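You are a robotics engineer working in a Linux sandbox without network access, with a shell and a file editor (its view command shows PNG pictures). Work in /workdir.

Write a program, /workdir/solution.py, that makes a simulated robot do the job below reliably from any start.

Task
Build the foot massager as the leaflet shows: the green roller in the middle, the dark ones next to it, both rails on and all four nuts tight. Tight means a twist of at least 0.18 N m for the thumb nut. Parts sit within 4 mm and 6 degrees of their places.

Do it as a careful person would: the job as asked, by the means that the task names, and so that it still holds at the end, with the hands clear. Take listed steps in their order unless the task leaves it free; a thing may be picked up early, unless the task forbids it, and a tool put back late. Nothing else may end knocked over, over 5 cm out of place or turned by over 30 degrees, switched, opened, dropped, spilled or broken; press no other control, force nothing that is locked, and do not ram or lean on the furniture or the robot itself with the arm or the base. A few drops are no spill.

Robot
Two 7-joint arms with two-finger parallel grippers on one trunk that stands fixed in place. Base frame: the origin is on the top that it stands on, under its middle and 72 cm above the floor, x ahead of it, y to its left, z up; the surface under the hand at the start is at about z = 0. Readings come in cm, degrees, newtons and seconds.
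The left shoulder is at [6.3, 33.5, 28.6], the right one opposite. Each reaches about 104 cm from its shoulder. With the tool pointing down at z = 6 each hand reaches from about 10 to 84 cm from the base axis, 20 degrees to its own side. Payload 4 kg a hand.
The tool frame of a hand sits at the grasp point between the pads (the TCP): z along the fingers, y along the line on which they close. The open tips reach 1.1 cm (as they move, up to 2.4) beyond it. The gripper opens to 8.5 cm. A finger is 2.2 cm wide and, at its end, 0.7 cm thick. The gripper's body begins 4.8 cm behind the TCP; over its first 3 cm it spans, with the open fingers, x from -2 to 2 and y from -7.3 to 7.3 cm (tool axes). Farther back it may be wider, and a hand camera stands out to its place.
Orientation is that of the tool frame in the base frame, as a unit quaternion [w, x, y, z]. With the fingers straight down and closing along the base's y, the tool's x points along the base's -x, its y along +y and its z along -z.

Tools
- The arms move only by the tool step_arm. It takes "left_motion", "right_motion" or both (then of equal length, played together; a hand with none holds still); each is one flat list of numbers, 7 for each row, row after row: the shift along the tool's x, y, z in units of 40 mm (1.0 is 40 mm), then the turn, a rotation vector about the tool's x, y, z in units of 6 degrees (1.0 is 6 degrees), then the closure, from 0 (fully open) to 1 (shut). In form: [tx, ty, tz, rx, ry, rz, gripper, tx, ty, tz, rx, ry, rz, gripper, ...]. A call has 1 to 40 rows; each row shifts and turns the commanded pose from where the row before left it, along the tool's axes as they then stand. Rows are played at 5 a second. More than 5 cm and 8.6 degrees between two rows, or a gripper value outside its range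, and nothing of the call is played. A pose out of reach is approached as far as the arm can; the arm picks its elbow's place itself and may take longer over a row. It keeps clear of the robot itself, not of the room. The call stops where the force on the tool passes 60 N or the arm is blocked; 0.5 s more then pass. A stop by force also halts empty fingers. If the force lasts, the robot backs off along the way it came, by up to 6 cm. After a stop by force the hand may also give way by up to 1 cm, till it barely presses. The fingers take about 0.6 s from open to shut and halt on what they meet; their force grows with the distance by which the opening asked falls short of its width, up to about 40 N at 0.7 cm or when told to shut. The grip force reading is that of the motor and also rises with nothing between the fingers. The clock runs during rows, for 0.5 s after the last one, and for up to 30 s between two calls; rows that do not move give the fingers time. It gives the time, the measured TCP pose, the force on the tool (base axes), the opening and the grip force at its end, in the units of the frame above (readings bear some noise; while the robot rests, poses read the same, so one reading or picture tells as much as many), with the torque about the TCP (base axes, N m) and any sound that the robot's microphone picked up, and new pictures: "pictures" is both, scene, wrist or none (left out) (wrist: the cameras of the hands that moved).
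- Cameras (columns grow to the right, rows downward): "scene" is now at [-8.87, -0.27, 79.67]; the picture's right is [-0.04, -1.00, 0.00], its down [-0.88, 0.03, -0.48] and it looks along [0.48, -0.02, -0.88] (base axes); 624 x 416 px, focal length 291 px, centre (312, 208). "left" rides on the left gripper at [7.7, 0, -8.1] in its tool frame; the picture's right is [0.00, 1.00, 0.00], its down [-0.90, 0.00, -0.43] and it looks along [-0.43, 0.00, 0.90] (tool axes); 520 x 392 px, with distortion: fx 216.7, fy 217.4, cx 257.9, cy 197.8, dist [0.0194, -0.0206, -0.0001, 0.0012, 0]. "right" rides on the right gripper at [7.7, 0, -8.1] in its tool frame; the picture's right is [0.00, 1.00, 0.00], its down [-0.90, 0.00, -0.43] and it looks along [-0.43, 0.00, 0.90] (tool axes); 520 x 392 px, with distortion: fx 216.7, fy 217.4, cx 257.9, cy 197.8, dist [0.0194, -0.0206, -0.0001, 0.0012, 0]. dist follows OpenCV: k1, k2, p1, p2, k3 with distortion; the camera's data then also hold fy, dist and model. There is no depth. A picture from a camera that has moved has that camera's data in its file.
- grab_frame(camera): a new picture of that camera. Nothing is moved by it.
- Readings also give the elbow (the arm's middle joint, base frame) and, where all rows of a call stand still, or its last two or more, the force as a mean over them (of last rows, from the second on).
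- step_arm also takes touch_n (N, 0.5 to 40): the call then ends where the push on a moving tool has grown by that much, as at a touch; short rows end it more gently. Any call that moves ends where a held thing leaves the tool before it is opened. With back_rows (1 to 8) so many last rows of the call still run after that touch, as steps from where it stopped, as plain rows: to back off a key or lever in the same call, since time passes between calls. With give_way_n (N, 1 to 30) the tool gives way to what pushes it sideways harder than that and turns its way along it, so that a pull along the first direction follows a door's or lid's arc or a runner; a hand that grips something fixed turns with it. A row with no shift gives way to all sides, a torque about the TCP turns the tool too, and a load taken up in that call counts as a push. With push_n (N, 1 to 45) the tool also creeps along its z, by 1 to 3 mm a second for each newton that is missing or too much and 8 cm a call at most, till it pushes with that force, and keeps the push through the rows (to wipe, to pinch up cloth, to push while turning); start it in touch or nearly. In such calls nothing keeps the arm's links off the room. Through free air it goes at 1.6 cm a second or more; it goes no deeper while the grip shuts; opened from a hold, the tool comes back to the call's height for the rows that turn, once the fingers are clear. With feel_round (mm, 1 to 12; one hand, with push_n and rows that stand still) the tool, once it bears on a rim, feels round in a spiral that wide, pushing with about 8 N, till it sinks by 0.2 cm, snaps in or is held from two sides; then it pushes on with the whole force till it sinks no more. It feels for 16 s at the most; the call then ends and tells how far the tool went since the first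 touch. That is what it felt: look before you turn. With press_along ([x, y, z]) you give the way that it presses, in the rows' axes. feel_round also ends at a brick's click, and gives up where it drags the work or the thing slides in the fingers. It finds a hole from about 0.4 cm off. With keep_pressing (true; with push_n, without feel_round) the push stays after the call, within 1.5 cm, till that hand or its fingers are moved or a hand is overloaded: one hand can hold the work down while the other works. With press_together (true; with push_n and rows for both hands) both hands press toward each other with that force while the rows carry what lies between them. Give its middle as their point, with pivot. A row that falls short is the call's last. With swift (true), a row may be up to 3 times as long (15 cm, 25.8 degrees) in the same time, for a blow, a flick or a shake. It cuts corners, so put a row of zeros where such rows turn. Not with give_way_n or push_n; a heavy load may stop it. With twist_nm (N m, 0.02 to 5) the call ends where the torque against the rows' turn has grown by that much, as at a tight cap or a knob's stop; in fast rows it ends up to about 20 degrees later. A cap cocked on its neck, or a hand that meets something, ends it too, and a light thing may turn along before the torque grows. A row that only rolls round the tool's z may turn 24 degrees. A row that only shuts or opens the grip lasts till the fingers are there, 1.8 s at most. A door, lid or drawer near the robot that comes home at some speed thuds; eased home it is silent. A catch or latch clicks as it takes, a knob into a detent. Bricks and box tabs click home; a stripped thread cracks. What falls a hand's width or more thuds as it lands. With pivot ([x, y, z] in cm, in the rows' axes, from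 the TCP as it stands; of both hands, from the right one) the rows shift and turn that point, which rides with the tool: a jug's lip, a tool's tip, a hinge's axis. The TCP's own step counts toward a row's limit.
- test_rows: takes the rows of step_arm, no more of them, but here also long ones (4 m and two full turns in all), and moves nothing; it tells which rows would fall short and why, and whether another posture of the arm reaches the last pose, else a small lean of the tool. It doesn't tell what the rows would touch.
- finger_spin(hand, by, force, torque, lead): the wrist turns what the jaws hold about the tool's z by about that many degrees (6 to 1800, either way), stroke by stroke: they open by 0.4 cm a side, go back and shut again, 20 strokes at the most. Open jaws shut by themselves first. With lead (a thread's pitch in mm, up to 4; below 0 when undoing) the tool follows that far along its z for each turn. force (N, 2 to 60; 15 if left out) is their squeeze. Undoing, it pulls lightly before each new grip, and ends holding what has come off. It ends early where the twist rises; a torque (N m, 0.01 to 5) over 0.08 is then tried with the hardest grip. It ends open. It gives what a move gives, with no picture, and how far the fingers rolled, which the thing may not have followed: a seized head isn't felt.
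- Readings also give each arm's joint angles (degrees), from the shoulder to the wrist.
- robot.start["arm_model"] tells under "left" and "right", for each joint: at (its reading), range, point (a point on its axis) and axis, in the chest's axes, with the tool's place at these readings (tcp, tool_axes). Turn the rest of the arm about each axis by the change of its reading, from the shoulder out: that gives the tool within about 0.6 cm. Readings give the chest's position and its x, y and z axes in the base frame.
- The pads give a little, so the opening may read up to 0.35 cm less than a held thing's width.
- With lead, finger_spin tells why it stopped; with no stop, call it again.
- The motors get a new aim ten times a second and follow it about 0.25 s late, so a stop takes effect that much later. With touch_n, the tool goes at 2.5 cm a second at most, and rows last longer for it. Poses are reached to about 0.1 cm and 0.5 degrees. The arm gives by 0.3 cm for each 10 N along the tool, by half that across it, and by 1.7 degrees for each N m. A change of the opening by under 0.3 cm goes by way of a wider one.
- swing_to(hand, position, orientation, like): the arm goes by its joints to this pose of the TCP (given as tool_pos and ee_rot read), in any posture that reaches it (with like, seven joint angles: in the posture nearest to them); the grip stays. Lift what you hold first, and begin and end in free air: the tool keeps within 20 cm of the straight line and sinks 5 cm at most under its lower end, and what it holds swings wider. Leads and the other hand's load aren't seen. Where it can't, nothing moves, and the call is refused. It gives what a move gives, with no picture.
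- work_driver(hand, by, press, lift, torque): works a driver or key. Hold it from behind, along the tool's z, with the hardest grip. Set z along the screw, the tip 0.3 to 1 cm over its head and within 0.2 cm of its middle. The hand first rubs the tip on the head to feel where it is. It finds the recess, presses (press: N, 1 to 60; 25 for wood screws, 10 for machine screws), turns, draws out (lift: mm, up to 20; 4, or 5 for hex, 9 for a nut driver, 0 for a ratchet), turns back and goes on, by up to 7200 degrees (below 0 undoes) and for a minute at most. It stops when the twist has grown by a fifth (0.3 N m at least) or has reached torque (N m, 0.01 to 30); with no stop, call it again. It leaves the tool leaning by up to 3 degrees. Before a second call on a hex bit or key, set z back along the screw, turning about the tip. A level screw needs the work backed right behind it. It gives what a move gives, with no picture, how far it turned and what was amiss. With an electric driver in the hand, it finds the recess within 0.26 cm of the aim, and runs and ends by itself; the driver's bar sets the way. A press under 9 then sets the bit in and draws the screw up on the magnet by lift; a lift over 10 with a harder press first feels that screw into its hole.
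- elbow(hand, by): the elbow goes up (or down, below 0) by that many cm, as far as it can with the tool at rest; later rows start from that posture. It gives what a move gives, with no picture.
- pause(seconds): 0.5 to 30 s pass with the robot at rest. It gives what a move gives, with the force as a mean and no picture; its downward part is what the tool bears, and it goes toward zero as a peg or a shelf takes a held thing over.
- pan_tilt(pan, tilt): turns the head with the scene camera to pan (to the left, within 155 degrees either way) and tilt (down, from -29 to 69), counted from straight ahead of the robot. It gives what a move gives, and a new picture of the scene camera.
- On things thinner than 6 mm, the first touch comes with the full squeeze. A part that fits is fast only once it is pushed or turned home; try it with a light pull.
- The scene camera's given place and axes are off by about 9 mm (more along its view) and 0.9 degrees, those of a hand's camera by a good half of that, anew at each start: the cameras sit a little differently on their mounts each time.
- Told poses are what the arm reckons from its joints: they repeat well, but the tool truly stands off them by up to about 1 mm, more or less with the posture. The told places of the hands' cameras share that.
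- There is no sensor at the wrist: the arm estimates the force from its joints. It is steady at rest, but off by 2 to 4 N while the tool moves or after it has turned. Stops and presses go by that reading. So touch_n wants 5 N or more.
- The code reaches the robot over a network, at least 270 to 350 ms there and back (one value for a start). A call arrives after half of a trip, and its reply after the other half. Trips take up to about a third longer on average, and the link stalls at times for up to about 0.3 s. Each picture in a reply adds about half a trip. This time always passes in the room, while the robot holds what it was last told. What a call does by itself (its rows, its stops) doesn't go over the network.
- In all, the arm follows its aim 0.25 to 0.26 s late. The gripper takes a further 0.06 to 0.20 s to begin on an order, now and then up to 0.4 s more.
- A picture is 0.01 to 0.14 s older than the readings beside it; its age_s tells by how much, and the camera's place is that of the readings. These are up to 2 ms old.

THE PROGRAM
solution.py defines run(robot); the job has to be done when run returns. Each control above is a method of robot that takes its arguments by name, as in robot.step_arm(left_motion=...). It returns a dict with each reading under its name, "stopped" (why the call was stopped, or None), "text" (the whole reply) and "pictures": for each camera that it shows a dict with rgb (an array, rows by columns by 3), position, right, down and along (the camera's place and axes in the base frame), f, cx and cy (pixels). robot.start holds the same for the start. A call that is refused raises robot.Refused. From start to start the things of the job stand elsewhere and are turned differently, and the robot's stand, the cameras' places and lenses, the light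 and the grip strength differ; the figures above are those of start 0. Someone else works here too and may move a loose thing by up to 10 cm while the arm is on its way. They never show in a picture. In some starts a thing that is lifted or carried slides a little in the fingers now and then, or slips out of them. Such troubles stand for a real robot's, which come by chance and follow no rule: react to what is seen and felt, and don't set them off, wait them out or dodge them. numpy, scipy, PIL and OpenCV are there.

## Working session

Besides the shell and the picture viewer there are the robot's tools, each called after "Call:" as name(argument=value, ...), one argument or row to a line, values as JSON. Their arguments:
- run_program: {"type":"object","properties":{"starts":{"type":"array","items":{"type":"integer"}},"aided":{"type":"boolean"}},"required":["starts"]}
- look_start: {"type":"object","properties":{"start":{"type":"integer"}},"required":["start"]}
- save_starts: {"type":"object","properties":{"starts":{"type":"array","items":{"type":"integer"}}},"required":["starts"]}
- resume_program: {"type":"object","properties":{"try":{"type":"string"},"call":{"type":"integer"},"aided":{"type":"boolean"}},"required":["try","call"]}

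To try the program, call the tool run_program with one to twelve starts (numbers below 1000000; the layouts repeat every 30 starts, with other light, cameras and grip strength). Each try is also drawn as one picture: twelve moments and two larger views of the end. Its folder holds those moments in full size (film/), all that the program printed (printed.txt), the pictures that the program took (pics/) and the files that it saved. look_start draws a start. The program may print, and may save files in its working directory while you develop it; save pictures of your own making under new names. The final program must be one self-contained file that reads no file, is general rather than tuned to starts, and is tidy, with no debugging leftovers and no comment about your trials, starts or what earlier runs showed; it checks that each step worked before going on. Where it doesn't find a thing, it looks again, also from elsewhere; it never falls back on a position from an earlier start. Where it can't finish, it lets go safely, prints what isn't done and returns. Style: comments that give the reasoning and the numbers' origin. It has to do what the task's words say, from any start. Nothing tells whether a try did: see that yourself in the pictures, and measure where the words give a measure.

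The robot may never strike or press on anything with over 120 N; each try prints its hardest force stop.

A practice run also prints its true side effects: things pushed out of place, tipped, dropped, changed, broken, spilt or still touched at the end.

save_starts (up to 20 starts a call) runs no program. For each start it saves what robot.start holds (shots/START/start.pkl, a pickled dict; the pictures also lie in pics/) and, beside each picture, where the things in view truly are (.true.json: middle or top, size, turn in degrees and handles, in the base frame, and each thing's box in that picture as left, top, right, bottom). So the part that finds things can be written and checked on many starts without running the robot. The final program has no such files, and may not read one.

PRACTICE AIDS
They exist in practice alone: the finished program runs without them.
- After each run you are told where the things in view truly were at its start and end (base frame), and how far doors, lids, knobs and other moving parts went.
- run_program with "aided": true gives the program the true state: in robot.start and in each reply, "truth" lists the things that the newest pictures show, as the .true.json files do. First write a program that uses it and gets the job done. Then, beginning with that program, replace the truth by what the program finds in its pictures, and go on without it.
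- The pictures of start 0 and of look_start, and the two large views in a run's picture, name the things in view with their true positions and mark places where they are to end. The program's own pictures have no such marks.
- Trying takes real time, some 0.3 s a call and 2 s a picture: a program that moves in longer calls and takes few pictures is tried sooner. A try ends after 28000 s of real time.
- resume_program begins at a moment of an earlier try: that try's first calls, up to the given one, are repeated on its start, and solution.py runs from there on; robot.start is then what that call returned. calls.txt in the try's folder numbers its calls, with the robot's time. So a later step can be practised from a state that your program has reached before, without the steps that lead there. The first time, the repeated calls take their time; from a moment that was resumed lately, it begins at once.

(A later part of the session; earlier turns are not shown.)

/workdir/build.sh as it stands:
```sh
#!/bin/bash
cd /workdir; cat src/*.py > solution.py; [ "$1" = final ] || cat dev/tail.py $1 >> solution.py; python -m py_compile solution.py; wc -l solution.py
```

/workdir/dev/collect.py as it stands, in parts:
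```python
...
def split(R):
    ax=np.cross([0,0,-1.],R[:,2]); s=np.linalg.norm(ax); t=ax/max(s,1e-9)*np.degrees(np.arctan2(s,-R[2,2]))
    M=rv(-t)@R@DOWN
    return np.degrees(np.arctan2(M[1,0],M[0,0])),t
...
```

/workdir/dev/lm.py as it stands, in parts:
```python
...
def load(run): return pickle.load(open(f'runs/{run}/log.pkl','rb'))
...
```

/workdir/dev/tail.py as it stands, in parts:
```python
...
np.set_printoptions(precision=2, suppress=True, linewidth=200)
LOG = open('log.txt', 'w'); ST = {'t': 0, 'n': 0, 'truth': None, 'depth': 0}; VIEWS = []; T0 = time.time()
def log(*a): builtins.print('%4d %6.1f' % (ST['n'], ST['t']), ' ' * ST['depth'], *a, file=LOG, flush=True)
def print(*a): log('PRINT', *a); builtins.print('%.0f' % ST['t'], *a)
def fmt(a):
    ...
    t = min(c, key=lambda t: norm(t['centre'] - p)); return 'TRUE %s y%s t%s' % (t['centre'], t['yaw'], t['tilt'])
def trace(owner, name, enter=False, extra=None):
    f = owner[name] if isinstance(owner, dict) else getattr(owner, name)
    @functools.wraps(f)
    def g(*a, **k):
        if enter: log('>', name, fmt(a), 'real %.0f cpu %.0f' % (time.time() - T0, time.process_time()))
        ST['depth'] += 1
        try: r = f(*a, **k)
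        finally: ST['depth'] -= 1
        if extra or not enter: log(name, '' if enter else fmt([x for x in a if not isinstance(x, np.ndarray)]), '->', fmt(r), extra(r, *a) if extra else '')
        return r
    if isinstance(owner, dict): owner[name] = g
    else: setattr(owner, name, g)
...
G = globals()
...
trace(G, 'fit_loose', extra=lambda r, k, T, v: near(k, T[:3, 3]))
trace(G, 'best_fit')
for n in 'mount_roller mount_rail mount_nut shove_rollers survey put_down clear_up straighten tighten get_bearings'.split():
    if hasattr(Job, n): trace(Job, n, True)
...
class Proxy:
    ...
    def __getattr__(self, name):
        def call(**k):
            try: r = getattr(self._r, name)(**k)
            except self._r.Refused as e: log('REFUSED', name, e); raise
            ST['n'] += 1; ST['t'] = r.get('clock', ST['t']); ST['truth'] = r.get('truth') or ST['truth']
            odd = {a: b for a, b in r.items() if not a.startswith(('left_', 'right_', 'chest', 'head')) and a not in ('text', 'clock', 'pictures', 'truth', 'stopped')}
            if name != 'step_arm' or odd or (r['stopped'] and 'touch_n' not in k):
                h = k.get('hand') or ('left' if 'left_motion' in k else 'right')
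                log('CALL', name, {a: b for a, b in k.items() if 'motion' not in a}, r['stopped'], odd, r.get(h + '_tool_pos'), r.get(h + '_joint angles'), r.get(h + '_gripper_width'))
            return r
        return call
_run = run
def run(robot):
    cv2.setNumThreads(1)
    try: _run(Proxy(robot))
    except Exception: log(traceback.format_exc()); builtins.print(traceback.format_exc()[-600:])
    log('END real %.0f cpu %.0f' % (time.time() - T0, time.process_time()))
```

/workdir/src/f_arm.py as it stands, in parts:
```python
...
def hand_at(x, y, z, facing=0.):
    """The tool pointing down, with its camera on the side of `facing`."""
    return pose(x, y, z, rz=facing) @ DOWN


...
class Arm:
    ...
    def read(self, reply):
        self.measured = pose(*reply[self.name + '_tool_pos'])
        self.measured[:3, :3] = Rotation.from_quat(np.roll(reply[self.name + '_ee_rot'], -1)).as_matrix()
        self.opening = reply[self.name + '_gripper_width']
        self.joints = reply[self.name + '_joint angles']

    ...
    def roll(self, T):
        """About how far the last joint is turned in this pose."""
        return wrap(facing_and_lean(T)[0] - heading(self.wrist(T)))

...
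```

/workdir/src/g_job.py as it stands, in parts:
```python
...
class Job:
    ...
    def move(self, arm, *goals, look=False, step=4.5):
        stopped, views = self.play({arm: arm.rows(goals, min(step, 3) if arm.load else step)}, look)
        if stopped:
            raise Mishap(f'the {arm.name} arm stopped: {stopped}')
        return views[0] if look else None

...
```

```bash
cd /workdir && python - <<'E'
import pickle,numpy as np,glob
np.set_printoptions(precision=0,suppress=True,linewidth=200)
for s in range(30):
    try: d=pickle.load(open(f'shots/{s}/start.pkl','rb'))
    except: continue
    print(s,*[f"{np.array(d[h+'_tool_pos'])} {np.array(d[h+'_joint angles'])}" for h in ('left','right')])
E
python - <<'E'
import re
for l in open('/workdir/runs/015_start28/log.txt'):
    if 'CALL' in l and 'left' in l:
        m=re.findall(r'\[[-\d., ]+\]',l)
        if int(l.split()[0])<90: print(l[:12],m[-2:])
E
```

```text
0 [46. 42. 30.] [  31.   23.   64.   91.  -21.   79. -145.] [45. -8. 28.] [ 16.  26. -26.  82.  12.  76. 137.]
1 [53. 33. 29.] [-36.  38. -66.  80.  34.  84. 151.] [ 36. -10.  36.] [ 21.  10. -19.  87.   3.  84. 140.]
2 [44. 13. 25.] [  7.  23. -30.  92.  12.  68. 140.] [ 45. -31.  30.] [-48.  39. -89.  93.  39.  87. 136.]
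3 [46. 29. 29.] [-41.  31. -74.  92.  30.  80. 144.] [ 44. -12.  31.] [  4.  22. -36.  83.  13.  79. 139.]
4 [40. 22. 32.] [-39.  32. -90.  94.  32.  86. 126.] [ 44. -13.  32.] [  0.  21. -40.  82.  13.  81. 140.]
5 [45. 44. 33.] [  10.   14.   33.   89.   -8.   79. -156.] [37.  5. 29.] [ 50.  26.   0.  75.   0.  79. 130.]
6 [54.  7. 32.] [ 16.  35. -26.  58.  15.  90. 142.] [ 46. -29.  34.] [-43.  32. -82.  85.  32.  90. 143.]
7 [40. 22. 33.] [-40.  33. -93.  93.  33.  89. 126.] [ 45. -10.  28.] [ 10.  24. -31.  84.  12.  75. 138.]
8 [41. 20. 35.] [ -3.  10. -28.  89.   5.  82. 155.] [ 50. -22.  29.] [-20.  31. -56.  83.  26.  80. 142.]
9 [48. 26. 27.] [-30.  29. -60.  92.  26.  74. 146.] [46. -6. 27.] [ 20.  26. -22.  81.  10.  75. 138.]
10 [44. 32. 34.] [-50.  32. -86.  89.  32.  89. 144.] [ 43. -16.  25.] [ -5.  22. -41.  96.  15.  68. 140.]
11 [47. 28. 28.] [-37.  32. -71.  91.  30.  79. 143.] [45. -7. 29.] [ 20.  24. -20.  80.   8.  77. 140.]
12 [48. 25. 33.] [-21.  23. -48.  81.  17.  83. 154.] [ 43. -15.  29.] [ -3.  20. -39.  90.  13.  74. 142.]
13 [48. 50. 25.] [  10.   27.   48.   90.  -21.   72. -138.] [45. -7. 29.] [ 22.  25. -18.  80.   8.  76. 140.]
14 [45. 30. 28.] [-45.  34. -79.  94.  34.  80. 141.] [46. -5. 27.] [ 28.  27. -12.  79.   6.  74. 140.]
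15 [48. 40. 32.] [  26.   21.   51.   86.  -16.   81. -154.] [37. -4. 29.] [ 36.  18.  -9.  89.   3.  74. 135.]
16 [41. 21. 30.] [-36.  30. -83.  96.  30.  81. 129.] [37. -6. 32.] [ 34.  15. -10.  86.   3.  79. 136.]
17 [39. 25. 33.] [-48.  33. -99.  96.  33.  90. 127.] [45. -8. 36.] [ 18.  23. -23.  70.   9.  88. 140.]
18 [37. 27. 33.] [120. -35.  71. 103.  32.  90. 127.] [36. -9. 35.] [ 22.  11. -19.  87.   4.  82. 138.]
19 [47. 26. 35.] [-24.  21. -48.  80.  15.  86. 156.] [ 45. -10.  27.] [ 10.  24. -30.  86.  12.  74. 138.]
20 [48. 25. 26.] [-16.  23. -38.  91.  14.  71. 156.] [ 44. -14.  30.] [  1.  20. -36.  87.  12.  76. 142.]
21 [41. 21. 27.] [ -7.  13. -32. 101.   7.  69. 154.] [37. -6. 34.] [ 32.  15. -12.  84.   3.  81. 136.]
22 [44. 32. 30.] [-52.  29. -80.  95.  29.  81. 148.] [37. -5. 34.] [ 34.  15. -10.  83.   2.  83. 136.]
23 [44. 14. 25.] [ -1.  24. -40.  94.  16.  69. 137.] [ 42. -18.  33.] [-14.  16. -48.  89.  12.  80. 146.]
24 [48. 25. 25.] [-11.  23. -31.  92.  12.  68. 157.] [45. -9. 30.] [ 12.  24. -29.  81.  12.  78. 138.]
25 [46. 28. 28.] [-37.  28. -65.  93.  26.  76. 148.] [ 43. -15.  33.] [ -6.  19. -44.  84.  13.  82. 142.]
26 [39. 24. 30.] [-46.  29. -90. 100.  29.  81. 131.] [45. -9. 29.] [ 12.  24. -29.  82.  12.  77. 138.]
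27 [49. 48. 30.] [   5.   22.   35.   83.  -13.   79. -149.] [38. -1. 33.] [ 47.  19.   3.  78.  -1.  82. 135.]
28 [43. 33. 36.] [122. -40.  76.  90.  39.  99. 136.] [ 44. -14.  29.] [  1.  20. -35.  89.  12.  75. 142.]
29 [41. 36. 28.] [112. -38.  81. 105.  38.  84. 141.] [45. -8. 27.] [ 18.  26. -23.  84.  10.  73. 138.]
   1    6.0  ['[37.0, 29.93, 30.01]', '[109.5, -0.2, 106.7, 107.9, 0.2, 72.0, -2.8]']
   2   13.9  ['[37.0, 30.57, 29.98]', '[96.3, -1.7, 92.8, 107.9, 1.6, 72.1, -4.0]']
   3   19.2  ['[31.42, 6.33, 16.97]', '[74.6, 20.3, 36.8, 113.8, -15.2, 50.8, 136.2]']
   4   22.8  ['[27.64, 0.55, 11.99]', '[94.5, 34.5, 56.0, 114.3, -37.2, 51.3, 57.5]']
   5   26.4  ['[25.48, -4.11, 16.01]', '[109.4, 45.8, 79.5, 106.2, -47.9, 71.2, -28.6]']
   6   31.0  ['[36.99, 30.63, 29.99]', '[89.5, 8.0, 96.3, 107.9, -8.5, 73.3, 9.2]']
  10   48.0  ['[36.99, 30.57, 29.99]', '[89.5, 8.1, 96.2, 107.9, -8.5, 73.3, 9.1]']
  24   87.0  ['[31.96, 26.43, 15.99]', '[76.9, 17.3, 77.8, 131.7, -23.5, 47.2, 16.7]']
  25   88.9  ['[35.03, 34.49, 10.55]', '[42.4, 27.2, 60.6, 132.1, -37.0, 40.7, 45.1]']
  26   91.0  ['[35.06, 34.37, 8.41]', '[38.1, 29.3, 55.2, 134.1, -42.9, 36.1, 50.1]']
  27   93.4  ['[35.04, 34.42, 4.42]', '[29.8, 34.4, 44.7, 136.0, -54.2, 29.2, 59.7]']
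  28   95.3  ['[35.05, 34.4, 4.45]', '[29.8, 34.3, 44.7, 136.1, -54.2, 29.2, 59.7]']
  29   97.0  ['[35.04, 34.33, 6.89]', '[35.2, 31.3, 51.6, 135.0, -47.1, 33.6, 53.7]']
  30  101.0  ['[28.63, 5.5, 10.58]', '[93.4, 35.4, 61.9, 121.4, -42.7, 48.9, -5.5]']
  31  103.1  ['[28.5, 5.55, 8.51]', '[91.1, 37.3, 58.5, 122.8, -46.1, 45.8, -2.8]']
  32  105.6  ['[28.48, 5.57, 5.58]', '[87.5, 40.3, 53.4, 124.2, -51.3, 41.7, 1.2]']
  33  106.8  ['[28.43, 5.6, 5.62]', '[87.8, 40.1, 53.5, 124.5, -51.4, 41.3, 1.2]']
  34  108.0  ['[28.25, 5.62, 5.61]', '[87.7, 40.1, 53.5, 124.4, -51.2, 41.8, 1.1]']
  35  109.6  ['[28.26, 5.56, 9.58]', '[91.9, 35.5, 59.0, 122.4, -43.4, 46.7, -5.4]']
  36  112.3  ['[31.92, 14.03, 15.98]', '[88.2, 24.4, 69.3, 123.1, -29.2, 51.7, -0.5]']
  37  114.2  ['[34.92, 22.0, 10.66]', '[64.7, 28.7, 60.0, 129.4, -38.6, 42.3, 23.1]']
  38  116.5  ['[35.03, 21.97, 8.5]', '[61.7, 31.2, 55.7, 131.1, -43.3, 38.0, 26.6]']
  39  118.9  ['[35.05, 22.02, 4.44]', '[55.0, 36.4, 47.3, 132.9, -54.2, 32.0, 36.0]']
  40  120.8  ['[35.03, 21.95, 4.45]', '[55.2, 36.4, 47.4, 132.9, -54.3, 32.1, 35.5]']
  41  122.4  ['[35.11, 21.95, 6.98]', '[59.1, 33.2, 52.6, 131.7, -47.2, 35.9, 29.6]']
  43  128.1  ['[28.59, -5.65, 10.74]', '[95.5, 43.4, 57.7, 104.0, -43.2, 57.9, -20.0]']
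  44  130.2  ['[28.52, -5.64, 8.41]', '[94.7, 45.2, 55.5, 105.6, -45.5, 54.4, -18.5]']
  45  132.7  ['[28.54, -5.63, 5.56]', '[93.4, 48.1, 53.4, 106.8, -49.2, 51.5, -15.7]']
  46  133.9  ['[28.46, -5.58, 5.59]', '[93.7, 48.0, 53.5, 107.0, -49.2, 51.2, -15.9]']
  47  135.1  ['[28.25, -5.67, 5.61]', '[94.0, 47.9, 53.5, 107.1, -49.2, 51.2, -16.1]']
  48  136.7  ['[28.23, -5.62, 9.63]', '[96.0, 43.9, 56.7, 105.5, -44.1, 55.4, -19.8]']
  49  154.4  ['[31.78, 20.18, 16.02]', '[84.3, 19.3, 73.0, 128.6, -24.8, 48.2, 5.1]']
  50  156.2  ['[35.06, 28.18, 10.54]', '[52.9, 27.8, 59.3, 130.7, -36.7, 42.1, 33.3]']
  51  158.2  ['[35.07, 28.12, 8.38]', '[50.0, 29.5, 54.6, 133.5, -42.6, 36.1, 37.4]']
  52  160.6  ['[35.04, 28.16, 4.35]', '[41.8, 34.6, 44.2, 135.5, -53.8, 29.1, 46.9]']
  53  162.5  ['[35.05, 28.15, 4.39]', '[41.8, 34.5, 44.2, 135.5, -53.8, 29.1, 46.9]']
  54  164.1  ['[35.05, 28.16, 6.86]', '[46.3, 31.1, 50.1, 134.4, -46.2, 33.1, 40.4]']
  55  167.6  ['[28.68, 11.06, 10.56]', '[88.4, 30.3, 61.2, 128.2, -39.7, 43.7, -0.1]']
  56  169.8  ['[28.58, 11.24, 8.54]', '[85.1, 32.4, 57.1, 129.9, -43.8, 40.3, 3.6]']
  57  172.2  ['[28.54, 11.22, 5.48]', '[80.1, 35.9, 50.4, 131.4, -51.0, 35.4, 9.4]']
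  58  173.4  ['[28.44, 11.24, 5.56]', '[80.4, 35.6, 50.5, 131.7, -50.9, 35.2, 9.3]']
  59  174.6  ['[28.26, 11.26, 5.58]', '[80.3, 35.7, 50.5, 131.5, -50.7, 35.7, 9.1]']
  60  176.2  ['[28.31, 11.18, 9.56]', '[86.1, 30.5, 57.8, 129.5, -40.9, 41.3, 0.9]']
  61  194.6  ['[34.12, 30.65, 29.94]', '[98.3, -23.1, 70.4, 111.7, 22.0, 77.5, -34.4]']
  76  237.5  ['[28.09, 33.58, 15.99]', '[100.1, -24.7, 83.7, 138.4, 32.9, 49.7, -39.7]']
  77  239.3  ['[33.97, 41.1, 10.49]', '[114.1, -35.8, 110.0, 133.1, 53.0, 48.1, -42.3]']
  78  241.8  ['[33.84, 41.3, 8.33]', '[116.4, -38.1, 114.5, 135.0, 58.9, 44.4, -45.9]']
  79  244.4  ['[33.82, 41.45, 4.33]', '[122.2, -43.0, 123.3, 137.0, 70.7, 40.0, -55.4]']
  80  245.8  ['[33.82, 41.46, 4.35]', '[122.3, -43.0, 123.3, 137.0, 70.7, 40.0, -55.4]']
  81  247.5  ['[33.78, 41.5, 6.83]', '[118.4, -39.8, 117.9, 135.9, 63.1, 42.6, -49.1]']
  82  252.0  ['[33.56, 5.76, 11.09]', '[175.4, -60.1, 94.5, 115.2, 63.8, 74.5, -33.5]']
  83  253.8  ['[33.61, 5.78, 14.13]', '[174.2, -57.4, 91.4, 113.1, 59.8, 77.1, -31.1]']
  84  257.4  ['[30.61, 5.79, 14.31]', '[175.4, -54.8, 91.2, 116.6, 57.9, 74.4, -32.6]']
  85  261.1  ['[34.12, 30.65, 29.91]', '[112.3, -40.0, 63.5, 112.1, 35.2, 88.3, -55.8]']
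```

```bash
cd /workdir && python - <<'E'
s=open('dev/tail.py').read()
s=s.replace("if not a.startswith(('left_', 'right_', 'chest', 'head'))","if not a.startswith(('left_', 'right_', 'chest', 'head')) and 'joints allow' not in a")
s=s.replace("trace(G, 'best_fit')\n","trace(G, 'best_fit', brief=True)\n")
s=s.replace("def trace(owner, name, enter=False, extra=None):","def trace(owner, name, enter=False, extra=None, brief=False):")
s=s.replace("'' if enter else fmt([x for x in a if not isinstance(x, np.ndarray)])","'' if enter else fmt([x for x in (a[:3] if brief else a) if not isinstance(x, np.ndarray)])")
s=s.replace("""            if name != 'step_arm' or odd""","""            builtins.print(ST['n'], name, *[(r.get(h + '_tool_pos'), r.get(h + '_joint angles'), r.get(h + '_gripper_width'), r.get(h + '_contact_force')) for h in ('left', 'right') if h + '_motion' in k or k.get('hand') == h], r['stopped'], file=JOINTS, flush=True)
            if name != 'step_arm' or odd""")
s=s.replace("LOG = open('log.txt', 'w');","LOG = open('log.txt', 'w'); JOINTS = open('joints.txt', 'w');")
s=s.replace("_run = run\ndef run(robot):\n    cv2.setNumThreads(1)\n    try: _run(","_run = run\ndef run(robot):\n    cv2.setNumThreads(1)\n    try: G.get('experiment', _run)(")
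open('dev/tail.py','w').write(s)
E
cat > dev/exp.py <<'E'

def experiment(robot):
    job = Job(robot); arm = job.arms[0]
    def show(t, r=None):
        if r: arm.read(r); arm.T = arm.measured
        builtins.print(t, np.round(arm.measured[:3, 3]), np.round(arm.joints), (r or {}).get('clock'), ((r or {}).get('text') or '')[:0])
    def swing(T, like):
        o = np.roll(Rotation.from_matrix(T[:3, :3]).as_quat(), 1)
        try: r = robot.swing_to(hand='left', position=T[:3, 3].tolist(), orientation=o.tolist(), like=like); show('swing %s' % like, r)
        except robot.Refused as e: builtins.print('refused', e)
    job.move(arm, hand_at(37, 30, 30)); show('rows')
    swing(hand_at(50, 33, 28), [0., 20., 0., 85., 0., 75., 0.])
    r = robot.elbow(hand='left', by=20); show('elbow+', r); builtins.print(r['text'][:200])
    swing(hand_at(52, 25, 20), [10., 25., 0., 85., 0., 70., 0.])
    r = robot.elbow(hand='left', by=20); show('elbow+', r)
    job.move(arm, hand_at(37, 30, 30)); show('rows')
    job.move(arm, hand_at(25, 30, 12)); show('rows')
    job.move(arm, hand_at(28, 5, 12)); show('rows')
    r = robot.elbow(hand='left', by=20); show('elbow+', r)
    job.move(arm, hand_at(34, 45, 30)); show('rows')
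    job.move(arm, hand_at(28, 33, 16)); show('rows')
    job.move(arm, hand_at(33, 5, 11)); show('rows')
E
./build.sh dev/exp.py
```

```text
1415 solution.py
```

Call:
run_program(
  starts=[28,0],
  aided=true,
)

```text
start 28: the program ran to its end; ended at 31 s after 12 calls; force stops 0; side effects: none; picture: runs/016_start28/film.png
truly, at the start (base frame, cm): massager frame middle [28.5, 0.0, 3.5], turned -90.0 degrees; ribbed roller middle [35.0, 34.4, 2.9], turned -90.0 degrees; toothed roller middle [35.0, 28.2, 2.9], turned -90.0 degrees; ribbed roller middle [35.0, 22.0, 2.9], turned -90.0 degrees; cover rail middle [31.0, 41.5, 2.2], turned 0.0 degrees; toothed roller middle [26.2, -15.4, 1.7], turned -91.0 degrees; jade roller middle [35.0, -28.2, 2.9], turned -90.0 degrees; cover rail middle [38.8, -38.0, 1.7], turned -14.0 degrees; thumb nut middle [16.9, 10.6, 0.9], turned 52.0 degrees; thumb nut middle [21.0, 31.0, 1.4], turned -90.0 degrees; thumb nut middle [21.0, -23.0, 1.4], turned -90.0 degrees; thumb nut middle [23.2, -28.1, 1.4], turned -64.0 degrees; odds and ends drawer middle [62.7, -13.8, 30.4], slid to 0.0 (shut 0.0, open 9.0); spare batteries drawer middle [62.7, -13.8, 37.0], slid to 0.0 (shut 0.0, open 9.0); rubber bands drawer middle [62.7, -4.6, 30.4], slid to 0.0 (shut 0.0, open 9.0); hose washers drawer middle [62.7, -4.6, 37.0], slid to 0.0 (shut 0.0, open 9.0)
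truly, at the end (base frame, cm): massager frame middle [28.5, 0.0, 3.5], turned -90.0 degrees; ribbed roller middle [35.0, 34.4, 2.9], turned -90.0 degrees; toothed roller middle [35.0, 28.2, 2.9], turned -90.0 degrees; ribbed roller middle [35.0, 22.0, 2.9], turned -90.0 degrees; cover rail middle [31.0, 41.5, 2.2], turned 0.0 degrees; toothed roller middle [26.2, -15.4, 1.7], turned -91.0 degrees; jade roller middle [35.0, -28.2, 2.9], turned -90.0 degrees; cover rail middle [38.8, -38.0, 1.7], turned -14.0 degrees; thumb nut middle [16.9, 10.6, 0.9], turned 52.0 degrees; thumb nut middle [21.0, 31.0, 1.4], turned -90.0 degrees; thumb nut middle [21.0, -23.0, 1.4], turned -90.0 degrees; thumb nut middle [23.2, -28.1, 1.4], turned -64.0 degrees; odds and ends drawer middle [62.7, -13.8, 30.4], slid to 0.0 (shut 0.0, open 9.0); spare batteries drawer middle [62.7, -13.8, 37.0], slid to 0.0 (shut 0.0, open 9.0); rubber bands drawer middle [62.7, -4.6, 30.4], slid to 0.0 (shut 0.0, open 9.0); foot massager leaflet middle [55.9, 0.0, 13.3], turned -90.0 degrees
truly, parts that move: odds and ends drawer slides from 0 (shut) to 90 (open) mm: 0 at the start, 0 to 0 on the way, 0 at the end; spare batteries drawer slides from 0 (shut) to 90 (open) mm: 0 at the start, 0 to 0 on the way, 0 at the end; rubber bands drawer slides from 0 (shut) to 90 (open) mm: 0 at the start, 0 to 0 on the way, 0 at the end; hose washers drawer slides from 0 (shut) to 90 (open) mm: 0 at the start, 0 to 0 on the way, 0 at the end; flat batteries drawer slides from 0 (shut) to 90 (open) mm: 0 at the start, 0 to 0 on the way, 0 at the end
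rows [37. 30. 30.] [110.  -1. 107. 108.   1.  72.  -4.] None 
swing [0.0, 20.0, 0.0, 85.0, 0.0, 75.0, 0.0] [50. 33. 28.] [-1. 20. -1. 88.  0. 73.  0.] 11.6 
elbow+ [50. 33. 28.] [-1. 20. -1. 88.  0. 73.  0.] 12.7 
clock: 12.7
left_tool_pos: [50.03, 32.98, 28.0]
left_ee_rot: [0.001, 1.0, -0.001, 0.0]
left_contact_force: [-3.5, -2.5, 3.9]
left_ft_torque: [0.37, 0.0, -0.39]
left_gripper_width: 8.51
left_finger_for
swing [10.0, 25.0, 0.0, 85.0, 0.0, 70.0, 0.0] [52. 25. 20.] [14. 27.  7. 92. -4. 61. -6.] 14.6 
elbow+ [52. 25. 20.] [14. 27.  7. 92. -4. 61. -6.] 15.7 
rows [37. 30. 30.] [ 13.   1.   8. 106.  -0.  72.  -5.] None 
rows [25. 30. 14.] [ 14.   1.   5. 143.  -0.  36.  -8.] None 
rows [28.  5. 12.] [ 46.  23.  -7. 118.   4.  39. -56.] None 
elbow+ [28.  5. 12.] [ 46.  23.  -7. 119.   4.  39. -56.] 23.0 
rows [34. 45. 30.] [ -2.   0.  22. 108.   0.  72.  24.] None 
rows [28. 33. 16.] [  8.   1.   9. 138.  -0.  41.   1.] None 
rows [33.  5. 11.] [ 45.  27.  -1. 114.   1.  39. -46.] None

start 0: the program ran to its end; ended at 28 s after 12 calls; force stops 0; side effects: none; picture: runs/016_start0/film.png
truly, at the start (base frame, cm): massager frame middle [36.3, 3.3, 3.5], turned -86.0 degrees; ribbed roller middle [40.0, 39.4, 2.9], turned -90.0 degrees; toothed roller middle [40.0, 33.2, 2.9], turned -90.0 degrees; ribbed roller middle [40.0, 27.0, 2.9], turned -90.0 degrees; cover rail middle [36.0, 46.5, 2.2], turned 0.0 degrees; toothed roller middle [40.0, -17.0, 2.9], turned -90.0 degrees; jade roller middle [40.0, -23.2, 2.9], turned -90.0 degrees; cover rail middle [34.5, -40.5, 1.5], turned -22.0 degrees; thumb nut middle [26.0, 28.0, 1.4], turned -90.0 degrees; thumb nut middle [26.0, 36.0, 1.4], turned -90.0 degrees; thumb nut middle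 [26.0, -18.0, 1.4], turned -90.0 degrees; thumb nut middle [26.8, -23.6, 1.4], turned -131.0 degrees; rubber bands drawer middle [67.7, 0.4, 30.4], slid to 0.0 (shut 0.0, open 9.0); spare batteries drawer middle [67.7, -8.8, 37.0], slid to 0.0 (shut 0.0, open 9.0); hose washers drawer middle [67.7, 0.4, 37.0], slid to 0.0 (shut 0.0, open 9.0); foot massager leaflet middle [60.9, 5.0, 13.3], turned -90.0 degrees
truly, at the end (base frame, cm): massager frame middle [36.3, 3.3, 3.5], turned -86.0 degrees; ribbed roller middle [40.0, 39.4, 2.9], turned -90.0 degrees; toothed roller middle [40.0, 33.2, 2.9], turned -90.0 degrees; ribbed roller middle [40.0, 27.0, 2.9], turned -90.0 degrees; cover rail middle [36.0, 46.5, 2.2], turned 0.0 degrees; toothed roller middle [40.0, -17.0, 2.9], turned -90.0 degrees; jade roller middle [40.0, -23.2, 2.9], turned -90.0 degrees; cover rail middle [34.5, -40.5, 1.5], turned -22.0 degrees; thumb nut middle [26.0, 28.0, 1.4], turned -90.0 degrees; thumb nut middle [26.0, 36.0, 1.4], turned -90.0 degrees; thumb nut middle [26.0, -18.0, 1.4], turned -90.0 degrees; thumb nut middle [26.8, -23.6, 1.4], turned -131.0 degrees; odds and ends drawer middle [67.7, -8.8, 30.4], slid to 0.0 (shut 0.0, open 9.0); rubber bands drawer middle [67.7, 0.4, 30.4], slid to 0.0 (shut 0.0, open 9.0); spare batteries drawer middle [67.7, -8.8, 37.0], slid to 0.0 (shut 0.0, open 9.0); hose washers drawer middle [67.7, 0.4, 37.0], slid to 0.0 (shut 0.0, open 9.0)
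truly, parts that move: rubber bands drawer slides from 0 (shut) to 90 (open) mm: 0 at the start, 0 to 0 on the way, 0 at the end; spare batteries drawer slides from 0 (shut) to 90 (open) mm: 0 at the start, 0 to 0 on the way, 0 at the end; hose washers drawer slides from 0 (shut) to 90 (open) mm: 0 at the start, 0 to 0 on the way, 0 at the end; flat batteries drawer slides from 0 (shut) to 90 (open) mm: 0 at the start, 0 to 0 on the way, 0 at the end; coat buttons drawer slides from 0 (shut) to 90 (open) mm: 0 at the start, 0 to 0 on the way, 0 at the end; odds and ends drawer slides from 0 (shut) to 90 (open) mm: 0 at the start, 0 to 0 on the way, 0 at the end
rows [37. 30. 30.] [ 34.   1.  29. 107.  -0.  72.  -4.] None 
swing [0.0, 20.0, 0.0, 85.0, 0.0, 75.0, 0.0] [50. 33. 28.] [-1. 20. -1. 88.  0. 73. -0.] 8.3 
elbow+ [50. 33. 28.] [-1. 20. -1. 88.  0. 73. -0.] 9.4 
clock: 9.4
left_tool_pos: [49.98, 33.01, 27.99]
left_ee_rot: [-0.001, 1.0, -0.002, -0.002]
left_contact_force: [-1.8, -1.0, 0.6]
left_ft_torque: [0.24, 0.09, 0.23]
left_gripper_width: 8.51
left_finger
swing [10.0, 25.0, 0.0, 85.0, 0.0, 70.0, 0.0] [52. 25. 20.] [15. 27.  7. 92. -4. 61. -6.] 11.3 
elbow+ [52. 25. 20.] [14. 27.  7. 92. -4. 61. -6.] 12.6 
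rows [37. 30. 30.] [ 13.   2.   8. 106.  -0.  72.  -5.] None 
rows [25. 30. 14.] [ 14.   1.   5. 143.  -0.  37.  -9.] None 
rows [28.  5. 12.] [ 46.  23.  -7. 118.   4.  39. -56.] None 
elbow+ [28.  5. 12.] [ 46.  23.  -8. 118.   4.  39. -56.] 20.1 
rows [34. 45. 30.] [ -2.   0.  22. 108.  -0.  72.  24.] None 
rows [28. 33. 16.] [  8.   2.   9. 137.  -0.  41.   0.] None 
rows [33.  5. 11.] [ 46.  27.  -0. 114.   0.  40. -46.] None
```

```bash
cd /workdir && grep -v "CALL step_arm\|best_fit" runs/015_start1/log.txt | awk '$2>330' | cut -c1-230 | head -90
```

```text
 139  331.2  rail_is_seated [ right -1] -> True TRUE [20.7, -0.4, 5.3] y92.0 t0
 139  331.2  > mount_nut [] real 323 cpu 26
 139  331.2   plan [ nut [[-1 -1] [-1 1] [1 -1] [1 1]] [left right]] -> [3.31 right <20.99 31.02 3.45 f75.0 l0> <0.00 0.00 2.10 f0.0 l0> 4.05] 
 139  331.2   plan [ nut [[-1 -1] [-1 1] [1 -1] [1 1]] [left right]] -> [2.37 right <20.95 23.00 3.40 f75.0 l1> <0.00 0.00 2.10 f0.0 l0> 4.05] 
 142  339.0   fit_loose [nut [v42 v43]] -> <20.97 22.86 1.32 h-0.0 s0.0> TRUE [21.0, 23.0, 1.4] y-90.0 t0
 142  339.0   plan [ nut [[-1 -1] [-1 1] [1 -1] [1 1]] [right]] -> [2.31 right <20.97 22.86 3.43 f75.0 l0> <0.00 0.00 2.10 f0.0 l0> 4.05] 
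 144  343.8   feel [ right] -> 0.00 <20.97 22.86 3.43 f75.0 l0> at <20.96 22.86 3.44 f74.7 l0>
 145  345.1   set_fingers [ right 0] -> None 2.41
 147  351.3   see_load [ right v44] -> None in tool [ 0.61  0.05  1.63  0.01  1.36 -0.  ] TRUE [35.9, -8.4, 8.8] y-154.0 t0
 147  351.3   fit_frame [ [v44] [0.25 0.25 0.12 0.15 0.15 0.60]] -> [<28.14 -0.28 0.00 h-88.3 s0.1> 0.90] TRUE [28.1, -0.1, 3.5] y-88.0 t0
 149  354.6   feel [ right 0.25] -> 1.46 <35.22 -8.41 8.44 f1.7 l1> at <35.18 -8.31 9.90 f1.6 l1>
 149  354.6   height_over [ right] -> 1.66 
 151  357.1   see_load [ right v45] -> None in tool [ 0.63  0.07  1.61  0.02  1.36 -0.  ] TRUE [35.3, -8.4, 8.3] y-155.0 t2
 151  357.1   fit_frame [ [v45] [0.25 0.25 0.12 0.15 0.15 0.60]] -> [<28.13 -0.28 0.00 h-88.2 s0.1> 0.89] TRUE [28.1, -0.1, 3.5] y-88.0 t0
 153  360.2   feel [ right 0.25] -> 1.46 <35.36 -8.38 8.42 f1.8 l1> at <35.42 -8.34 9.88 f1.6 l1>
 153  360.2   height_over [ right] -> 1.66 
 155  362.7   see_load [ right v46] -> None in tool [ 0.65  0.06  1.58  0.02  1.36 -0.  ] TRUE [35.3, -8.3, 8.3] y-154.0 t2
 155  362.7   fit_frame [ [v46] [0.25 0.25 0.12 0.15 0.15 0.60]] -> [<28.13 -0.27 0.00 h-88.2 s0.0> 0.88] TRUE [28.1, -0.1, 3.5] y-88.0 t0
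 157  365.7   feel [ right 0.25] -> 1.49 <35.03 -8.39 8.40 f1.8 l1> at <34.95 -8.30 9.89 f1.6 l1>
 157  365.7   height_over [ right] -> 1.69 
 159  368.2   see_load [ right v47] -> None in tool [ 0.66  0.07  1.56  0.02  1.36 -0.  ] TRUE [35.4, -8.4, 8.3] y-154.0 t1
 159  368.2   fit_frame [ [v47] [0.25 0.25 0.12 0.15 0.15 0.60]] -> [<28.15 -0.28 -0.00 h-88.2 s0.1> 0.91] TRUE [28.1, -0.1, 3.5] y-88.0 t0
 161  371.7   feel [ right 0.25] -> 0.91 <35.49 -8.37 8.38 f1.8 l1> at <35.57 -8.26 9.27 f1.9 l1>
 161  371.7   height_over [ right] -> 1.09 
 163  374.2   see_load [ right v48] -> None in tool [ 0.65  0.06  1.56 -0.    1.38  0.  ] TRUE [35.3, -8.4, 8.3] y-155.0 t2
 163  374.2   fit_frame [ [v48] [0.25 0.25 0.12 0.15 0.15 0.60]] -> [<28.08 -0.26 0.01 h-88.4 s0.1> 0.89] TRUE [28.0, -0.1, 3.5] y-88.0 t0
 165  377.4   feel [ right 0.25] -> 1.50 <34.79 -8.41 8.38 f1.6 l1> at <34.80 -8.39 9.88 f1.4 l1>
 165  377.4   height_over [ right] -> 1.70 
 167  379.9   see_load [ right v49] -> None in tool [ 0.65  0.07  1.55 -0.01  1.4   0.  ] TRUE [35.2, -8.4, 8.3] y-155.0 t2
 167  379.9   fit_frame [ [v49] [0.25 0.25 0.12 0.15 0.15 0.60]] -> [<28.07 -0.26 -0.00 h-88.4 s0.1> 0.90] TRUE [28.0, -0.1, 3.5] y-88.0 t0
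 169  383.0   feel [ right 0.25] -> 1.50 <35.08 -8.25 8.37 f1.6 l1> at <35.06 -8.19 9.87 f1.8 l1>
 169  383.0   height_over [ right] -> 1.70 
 171  385.5   see_load [ right v50] -> None in tool [ 0.64  0.07  1.55 -0.03  1.43  0.  ] TRUE [35.3, -8.3, 8.2] y-156.0 t2
 171  385.5   fit_frame [ [v50] [0.25 0.25 0.12 0.15 0.15 0.60]] -> [<28.10 -0.25 0.00 h-88.3 s0.1> 0.90] TRUE [28.0, -0.1, 3.5] y-88.0 t0
 173  388.6   feel [ right 0.25] -> 1.49 <35.14 -8.53 8.37 f1.7 l1> at <35.12 -8.47 9.86 f1.8 l1>
 173  388.6   height_over [ right] -> 1.69 
 174  389.9  PRINT Trying again: the nut does not go onto its stud.
 174  389.9  > clear_up [] real 432 cpu 30
 174  389.9   > put_down [ right] real 432 cpu 30
 177  396.3    feel [ right] -> 0.83 <40.40 -7.92 2.17 f0.0 l1> at <40.35 -7.89 3.00 f-0.1 l2>
 178  397.6    set_fingers [ right 4.55] -> None 4.51
 180  400.5   set_fingers [ right 5.51] -> None 5.52
 181  402.3  > mount_nut [] real 443 cpu 30
 181  402.3   > survey [ nut] real 443 cpu 30
 182  405.2    search_frame [ [v51 v52]] -> True <28.00 -0.25 -0.05 h-88.4 s0.0>
 182  405.2    search_parts [ [v51 v52]] -> None nut[<20.92 31.03 1.33 h-0.0 s0.7> <40.50 -7.90 0.86 h0.0 s1.3>] trays [<31.00 -31.50 0.00 h0.0 s0.0> <31.00 31.50 0.00 h0.0 s0.0>] leaflet <47.25 -1.75 0.00 h0.0 s0.0>
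 182  405.2   plan [ nut [[-1 -1] [-1 1] [1 -1] [1 1]] [left right]] -> [3.33 right <20.94 31.04 3.43 f75.0 l1> <0.00 0.00 2.10 f0.0 l0> 4.05] 
 182  405.2   plan [ nut [[-1 -1] [-1 1] [1 -1] [1 1]] [left right]] -> [0.95 right <40.55 -7.91 2.96 f15.0 l1> <0.00 0.00 2.10 f0.0 l0> 4.05] 
 184  414.1   fit_loose [nut [v53 v54]] -> <40.56 -7.96 0.90 h0.0 s0.0> TRUE [40.6, -7.9, 0.9] y-157.0 t0
 184  414.1   plan [ nut [[-1 -1] [-1 1] [1 -1] [1 1]] [right]] -> [0.91 right <40.56 -7.96 3.00 f15.0 l0> <0.00 0.00 2.10 f0.0 l0> 4.05] 
 186  418.8   feel [ right] -> 0.00 <40.56 -7.96 3.00 f15.0 l0> at <40.47 -7.83 2.95 f14.9 l0>
 187  420.0   set_fingers [ right 0] -> None 2.55
 189  424.2   see_load [ right v55] -> None in tool [ 0.51  0.05  1.59  0.01  2.7  -0.  ] TRUE [35.7, -8.3, 8.7] y-170.0 t0
 189  424.2   fit_frame [ [v55] [0.25 0.25 0.12 0.15 0.15 0.60]] -> [<28.09 -0.26 -0.01 h-88.3 s0.1> 0.89] TRUE [28.0, -0.1, 3.5] y-88.0 t0
 191  427.4   feel [ right 0.25] -> 1.49 <35.30 -8.41 8.40 f1.7 l3> at <35.34 -8.33 9.89 f1.5 l3>
 191  427.4   height_over [ right] -> 1.69 
 193  429.9   see_load [ right v56] -> None in tool [0.55 0.06 1.56 0.   2.68 0.  ] TRUE [35.2, -8.5, 8.3] y-170.0 t2
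 193  429.9   fit_frame [ [v56] [0.25 0.25 0.12 0.15 0.15 0.60]] -> [<28.06 -0.24 -0.01 h-88.4 s0.1> 0.90] TRUE [28.0, -0.1, 3.5] y-88.0 t0
 195  432.9   feel [ right 0.25] -> 1.49 <35.37 -8.38 8.37 f1.6 l3> at <35.42 -8.26 9.86 f1.4 l3>
 195  432.9   height_over [ right] -> 1.69 
 197  435.6   see_load [ right v57] -> None in tool [ 0.56  0.06  1.54 -0.    2.67  0.  ] TRUE [35.2, -8.4, 8.3] y-170.0 t2
 197  435.6   fit_frame [ [v57] [0.25 0.25 0.12 0.15 0.15 0.60]] -> [<28.07 -0.25 0.01 h-88.4 s0.1> 0.91] TRUE [28.0, -0.1, 3.5] y-88.0 t0
 199  438.6   feel [ right 0.25] -> 1.48 <35.07 -8.40 8.37 f1.6 l3> at <35.06 -8.36 9.85 f1.8 l2>
 199  438.6   height_over [ right] -> 1.68 
 201  441.1   see_load [ right v58] -> None in tool [ 0.55  0.07  1.53 -0.01  2.68  0.  ] TRUE [35.1, -8.4, 8.3] y-170.0 t1
 201  441.1   fit_frame [ [v58] [0.25 0.25 0.12 0.15 0.15 0.60]] -> [<28.10 -0.26 0.00 h-88.4 s0.1> 0.89] TRUE [28.0, -0.1, 3.5] y-88.0 t0
 203  444.4   feel [ right 0.25] -> 0.91 <35.56 -8.38 8.35 f1.6 l3> at <35.65 -8.34 9.26 f1.1 l3>
 203  444.4   height_over [ right] -> 1.11 
 205  447.0   see_load [ right v59] -> None in tool [ 0.55  0.07  1.54 -0.02  2.7   0.  ] TRUE [35.2, -8.4, 8.3] y-168.0 t2
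 205  447.0   fit_frame [ [v59] [0.25 0.25 0.12 0.15 0.15 0.60]] -> [<27.99 -0.29 -0.01 h-88.7 s0.0> 0.90] TRUE [27.9, -0.1, 3.5] y-89.0 t0
 207  450.1   feel [ right 0.25] -> 1.46 <34.80 -8.48 8.35 f1.3 l3> at <34.75 -8.33 9.81 f1.3 l3>
 207  450.1   height_over [ right] -> 1.66 
 209  452.8   see_load [ right v60] -> None in tool [ 0.54  0.07  1.55 -0.02  2.73  0.  ] TRUE [35.2, -8.5, 8.3] y-168.0 t4
 209  452.8   fit_frame [ [v60] [0.25 0.25 0.12 0.15 0.15 0.60]] -> [<27.97 -0.29 0.01 h-88.7 s0.0> 0.92] TRUE [27.9, -0.1, 3.5] y-89.0 t0
 211  455.8   feel [ right 0.25] -> 1.44 <35.08 -8.31 8.38 f1.3 l3> at <35.03 -8.26 9.82 f1.3 l2>
 211  455.8   height_over [ right] -> 1.64 
 213  458.5   see_load [ right v61] -> None in tool [ 0.64  0.07  1.43 -0.02  8.83 -0.  ] TRUE [35.0, -8.4, 8.3] y-167.0 t4
 213  458.5   fit_frame [ [v61] [0.25 0.25 0.12 0.15 0.15 0.60]] -> [<28.00 -0.32 0.00 h-88.7 s0.1> 0.91] TRUE [27.9, -0.1, 3.5] y-89.0 t0
 214  460.3   see_load [ right v62] -> None in tool [ 0.67  0.06  1.4   0.    8.84 -0.  ] TRUE [35.1, -8.3, 8.4] y-167.0 t2
 214  460.3   fit_frame [ [v62] [0.25 0.25 0.12 0.15 0.15 0.60]] -> [<27.93 -0.31 -0.01 h-88.7 s0.1> 0.90] TRUE [27.9, -0.1, 3.5] y-89.0 t0
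 216  463.5   feel [ right 0.25] -> 1.46 <35.07 -8.64 8.28 f1.3 l9> at <35.05 -8.56 9.74 f1.4 l9>
 216  463.5   height_over [ right] -> 1.66 
 217  464.9  PRINT Trying again: the nut does not go onto its stud.
 217  464.9  > clear_up [] real 509 cpu 37
 217  464.9   > put_down [ right] real 509 cpu 37
 220  473.6    feel [ right] -> 0.86 <42.94 -8.44 2.09 f90.0 l9> at <42.94 -8.48 2.95 f90.0 l9>
 221  474.9    set_fingers [ right 4.55] -> None 4.59
 223  477.8   set_fingers [ right 5.59] -> None 5.6
 224  479.6  > mount_nut [] real 520 cpu 37
 224  479.6   > survey [ nut] real 520 cpu 37
```

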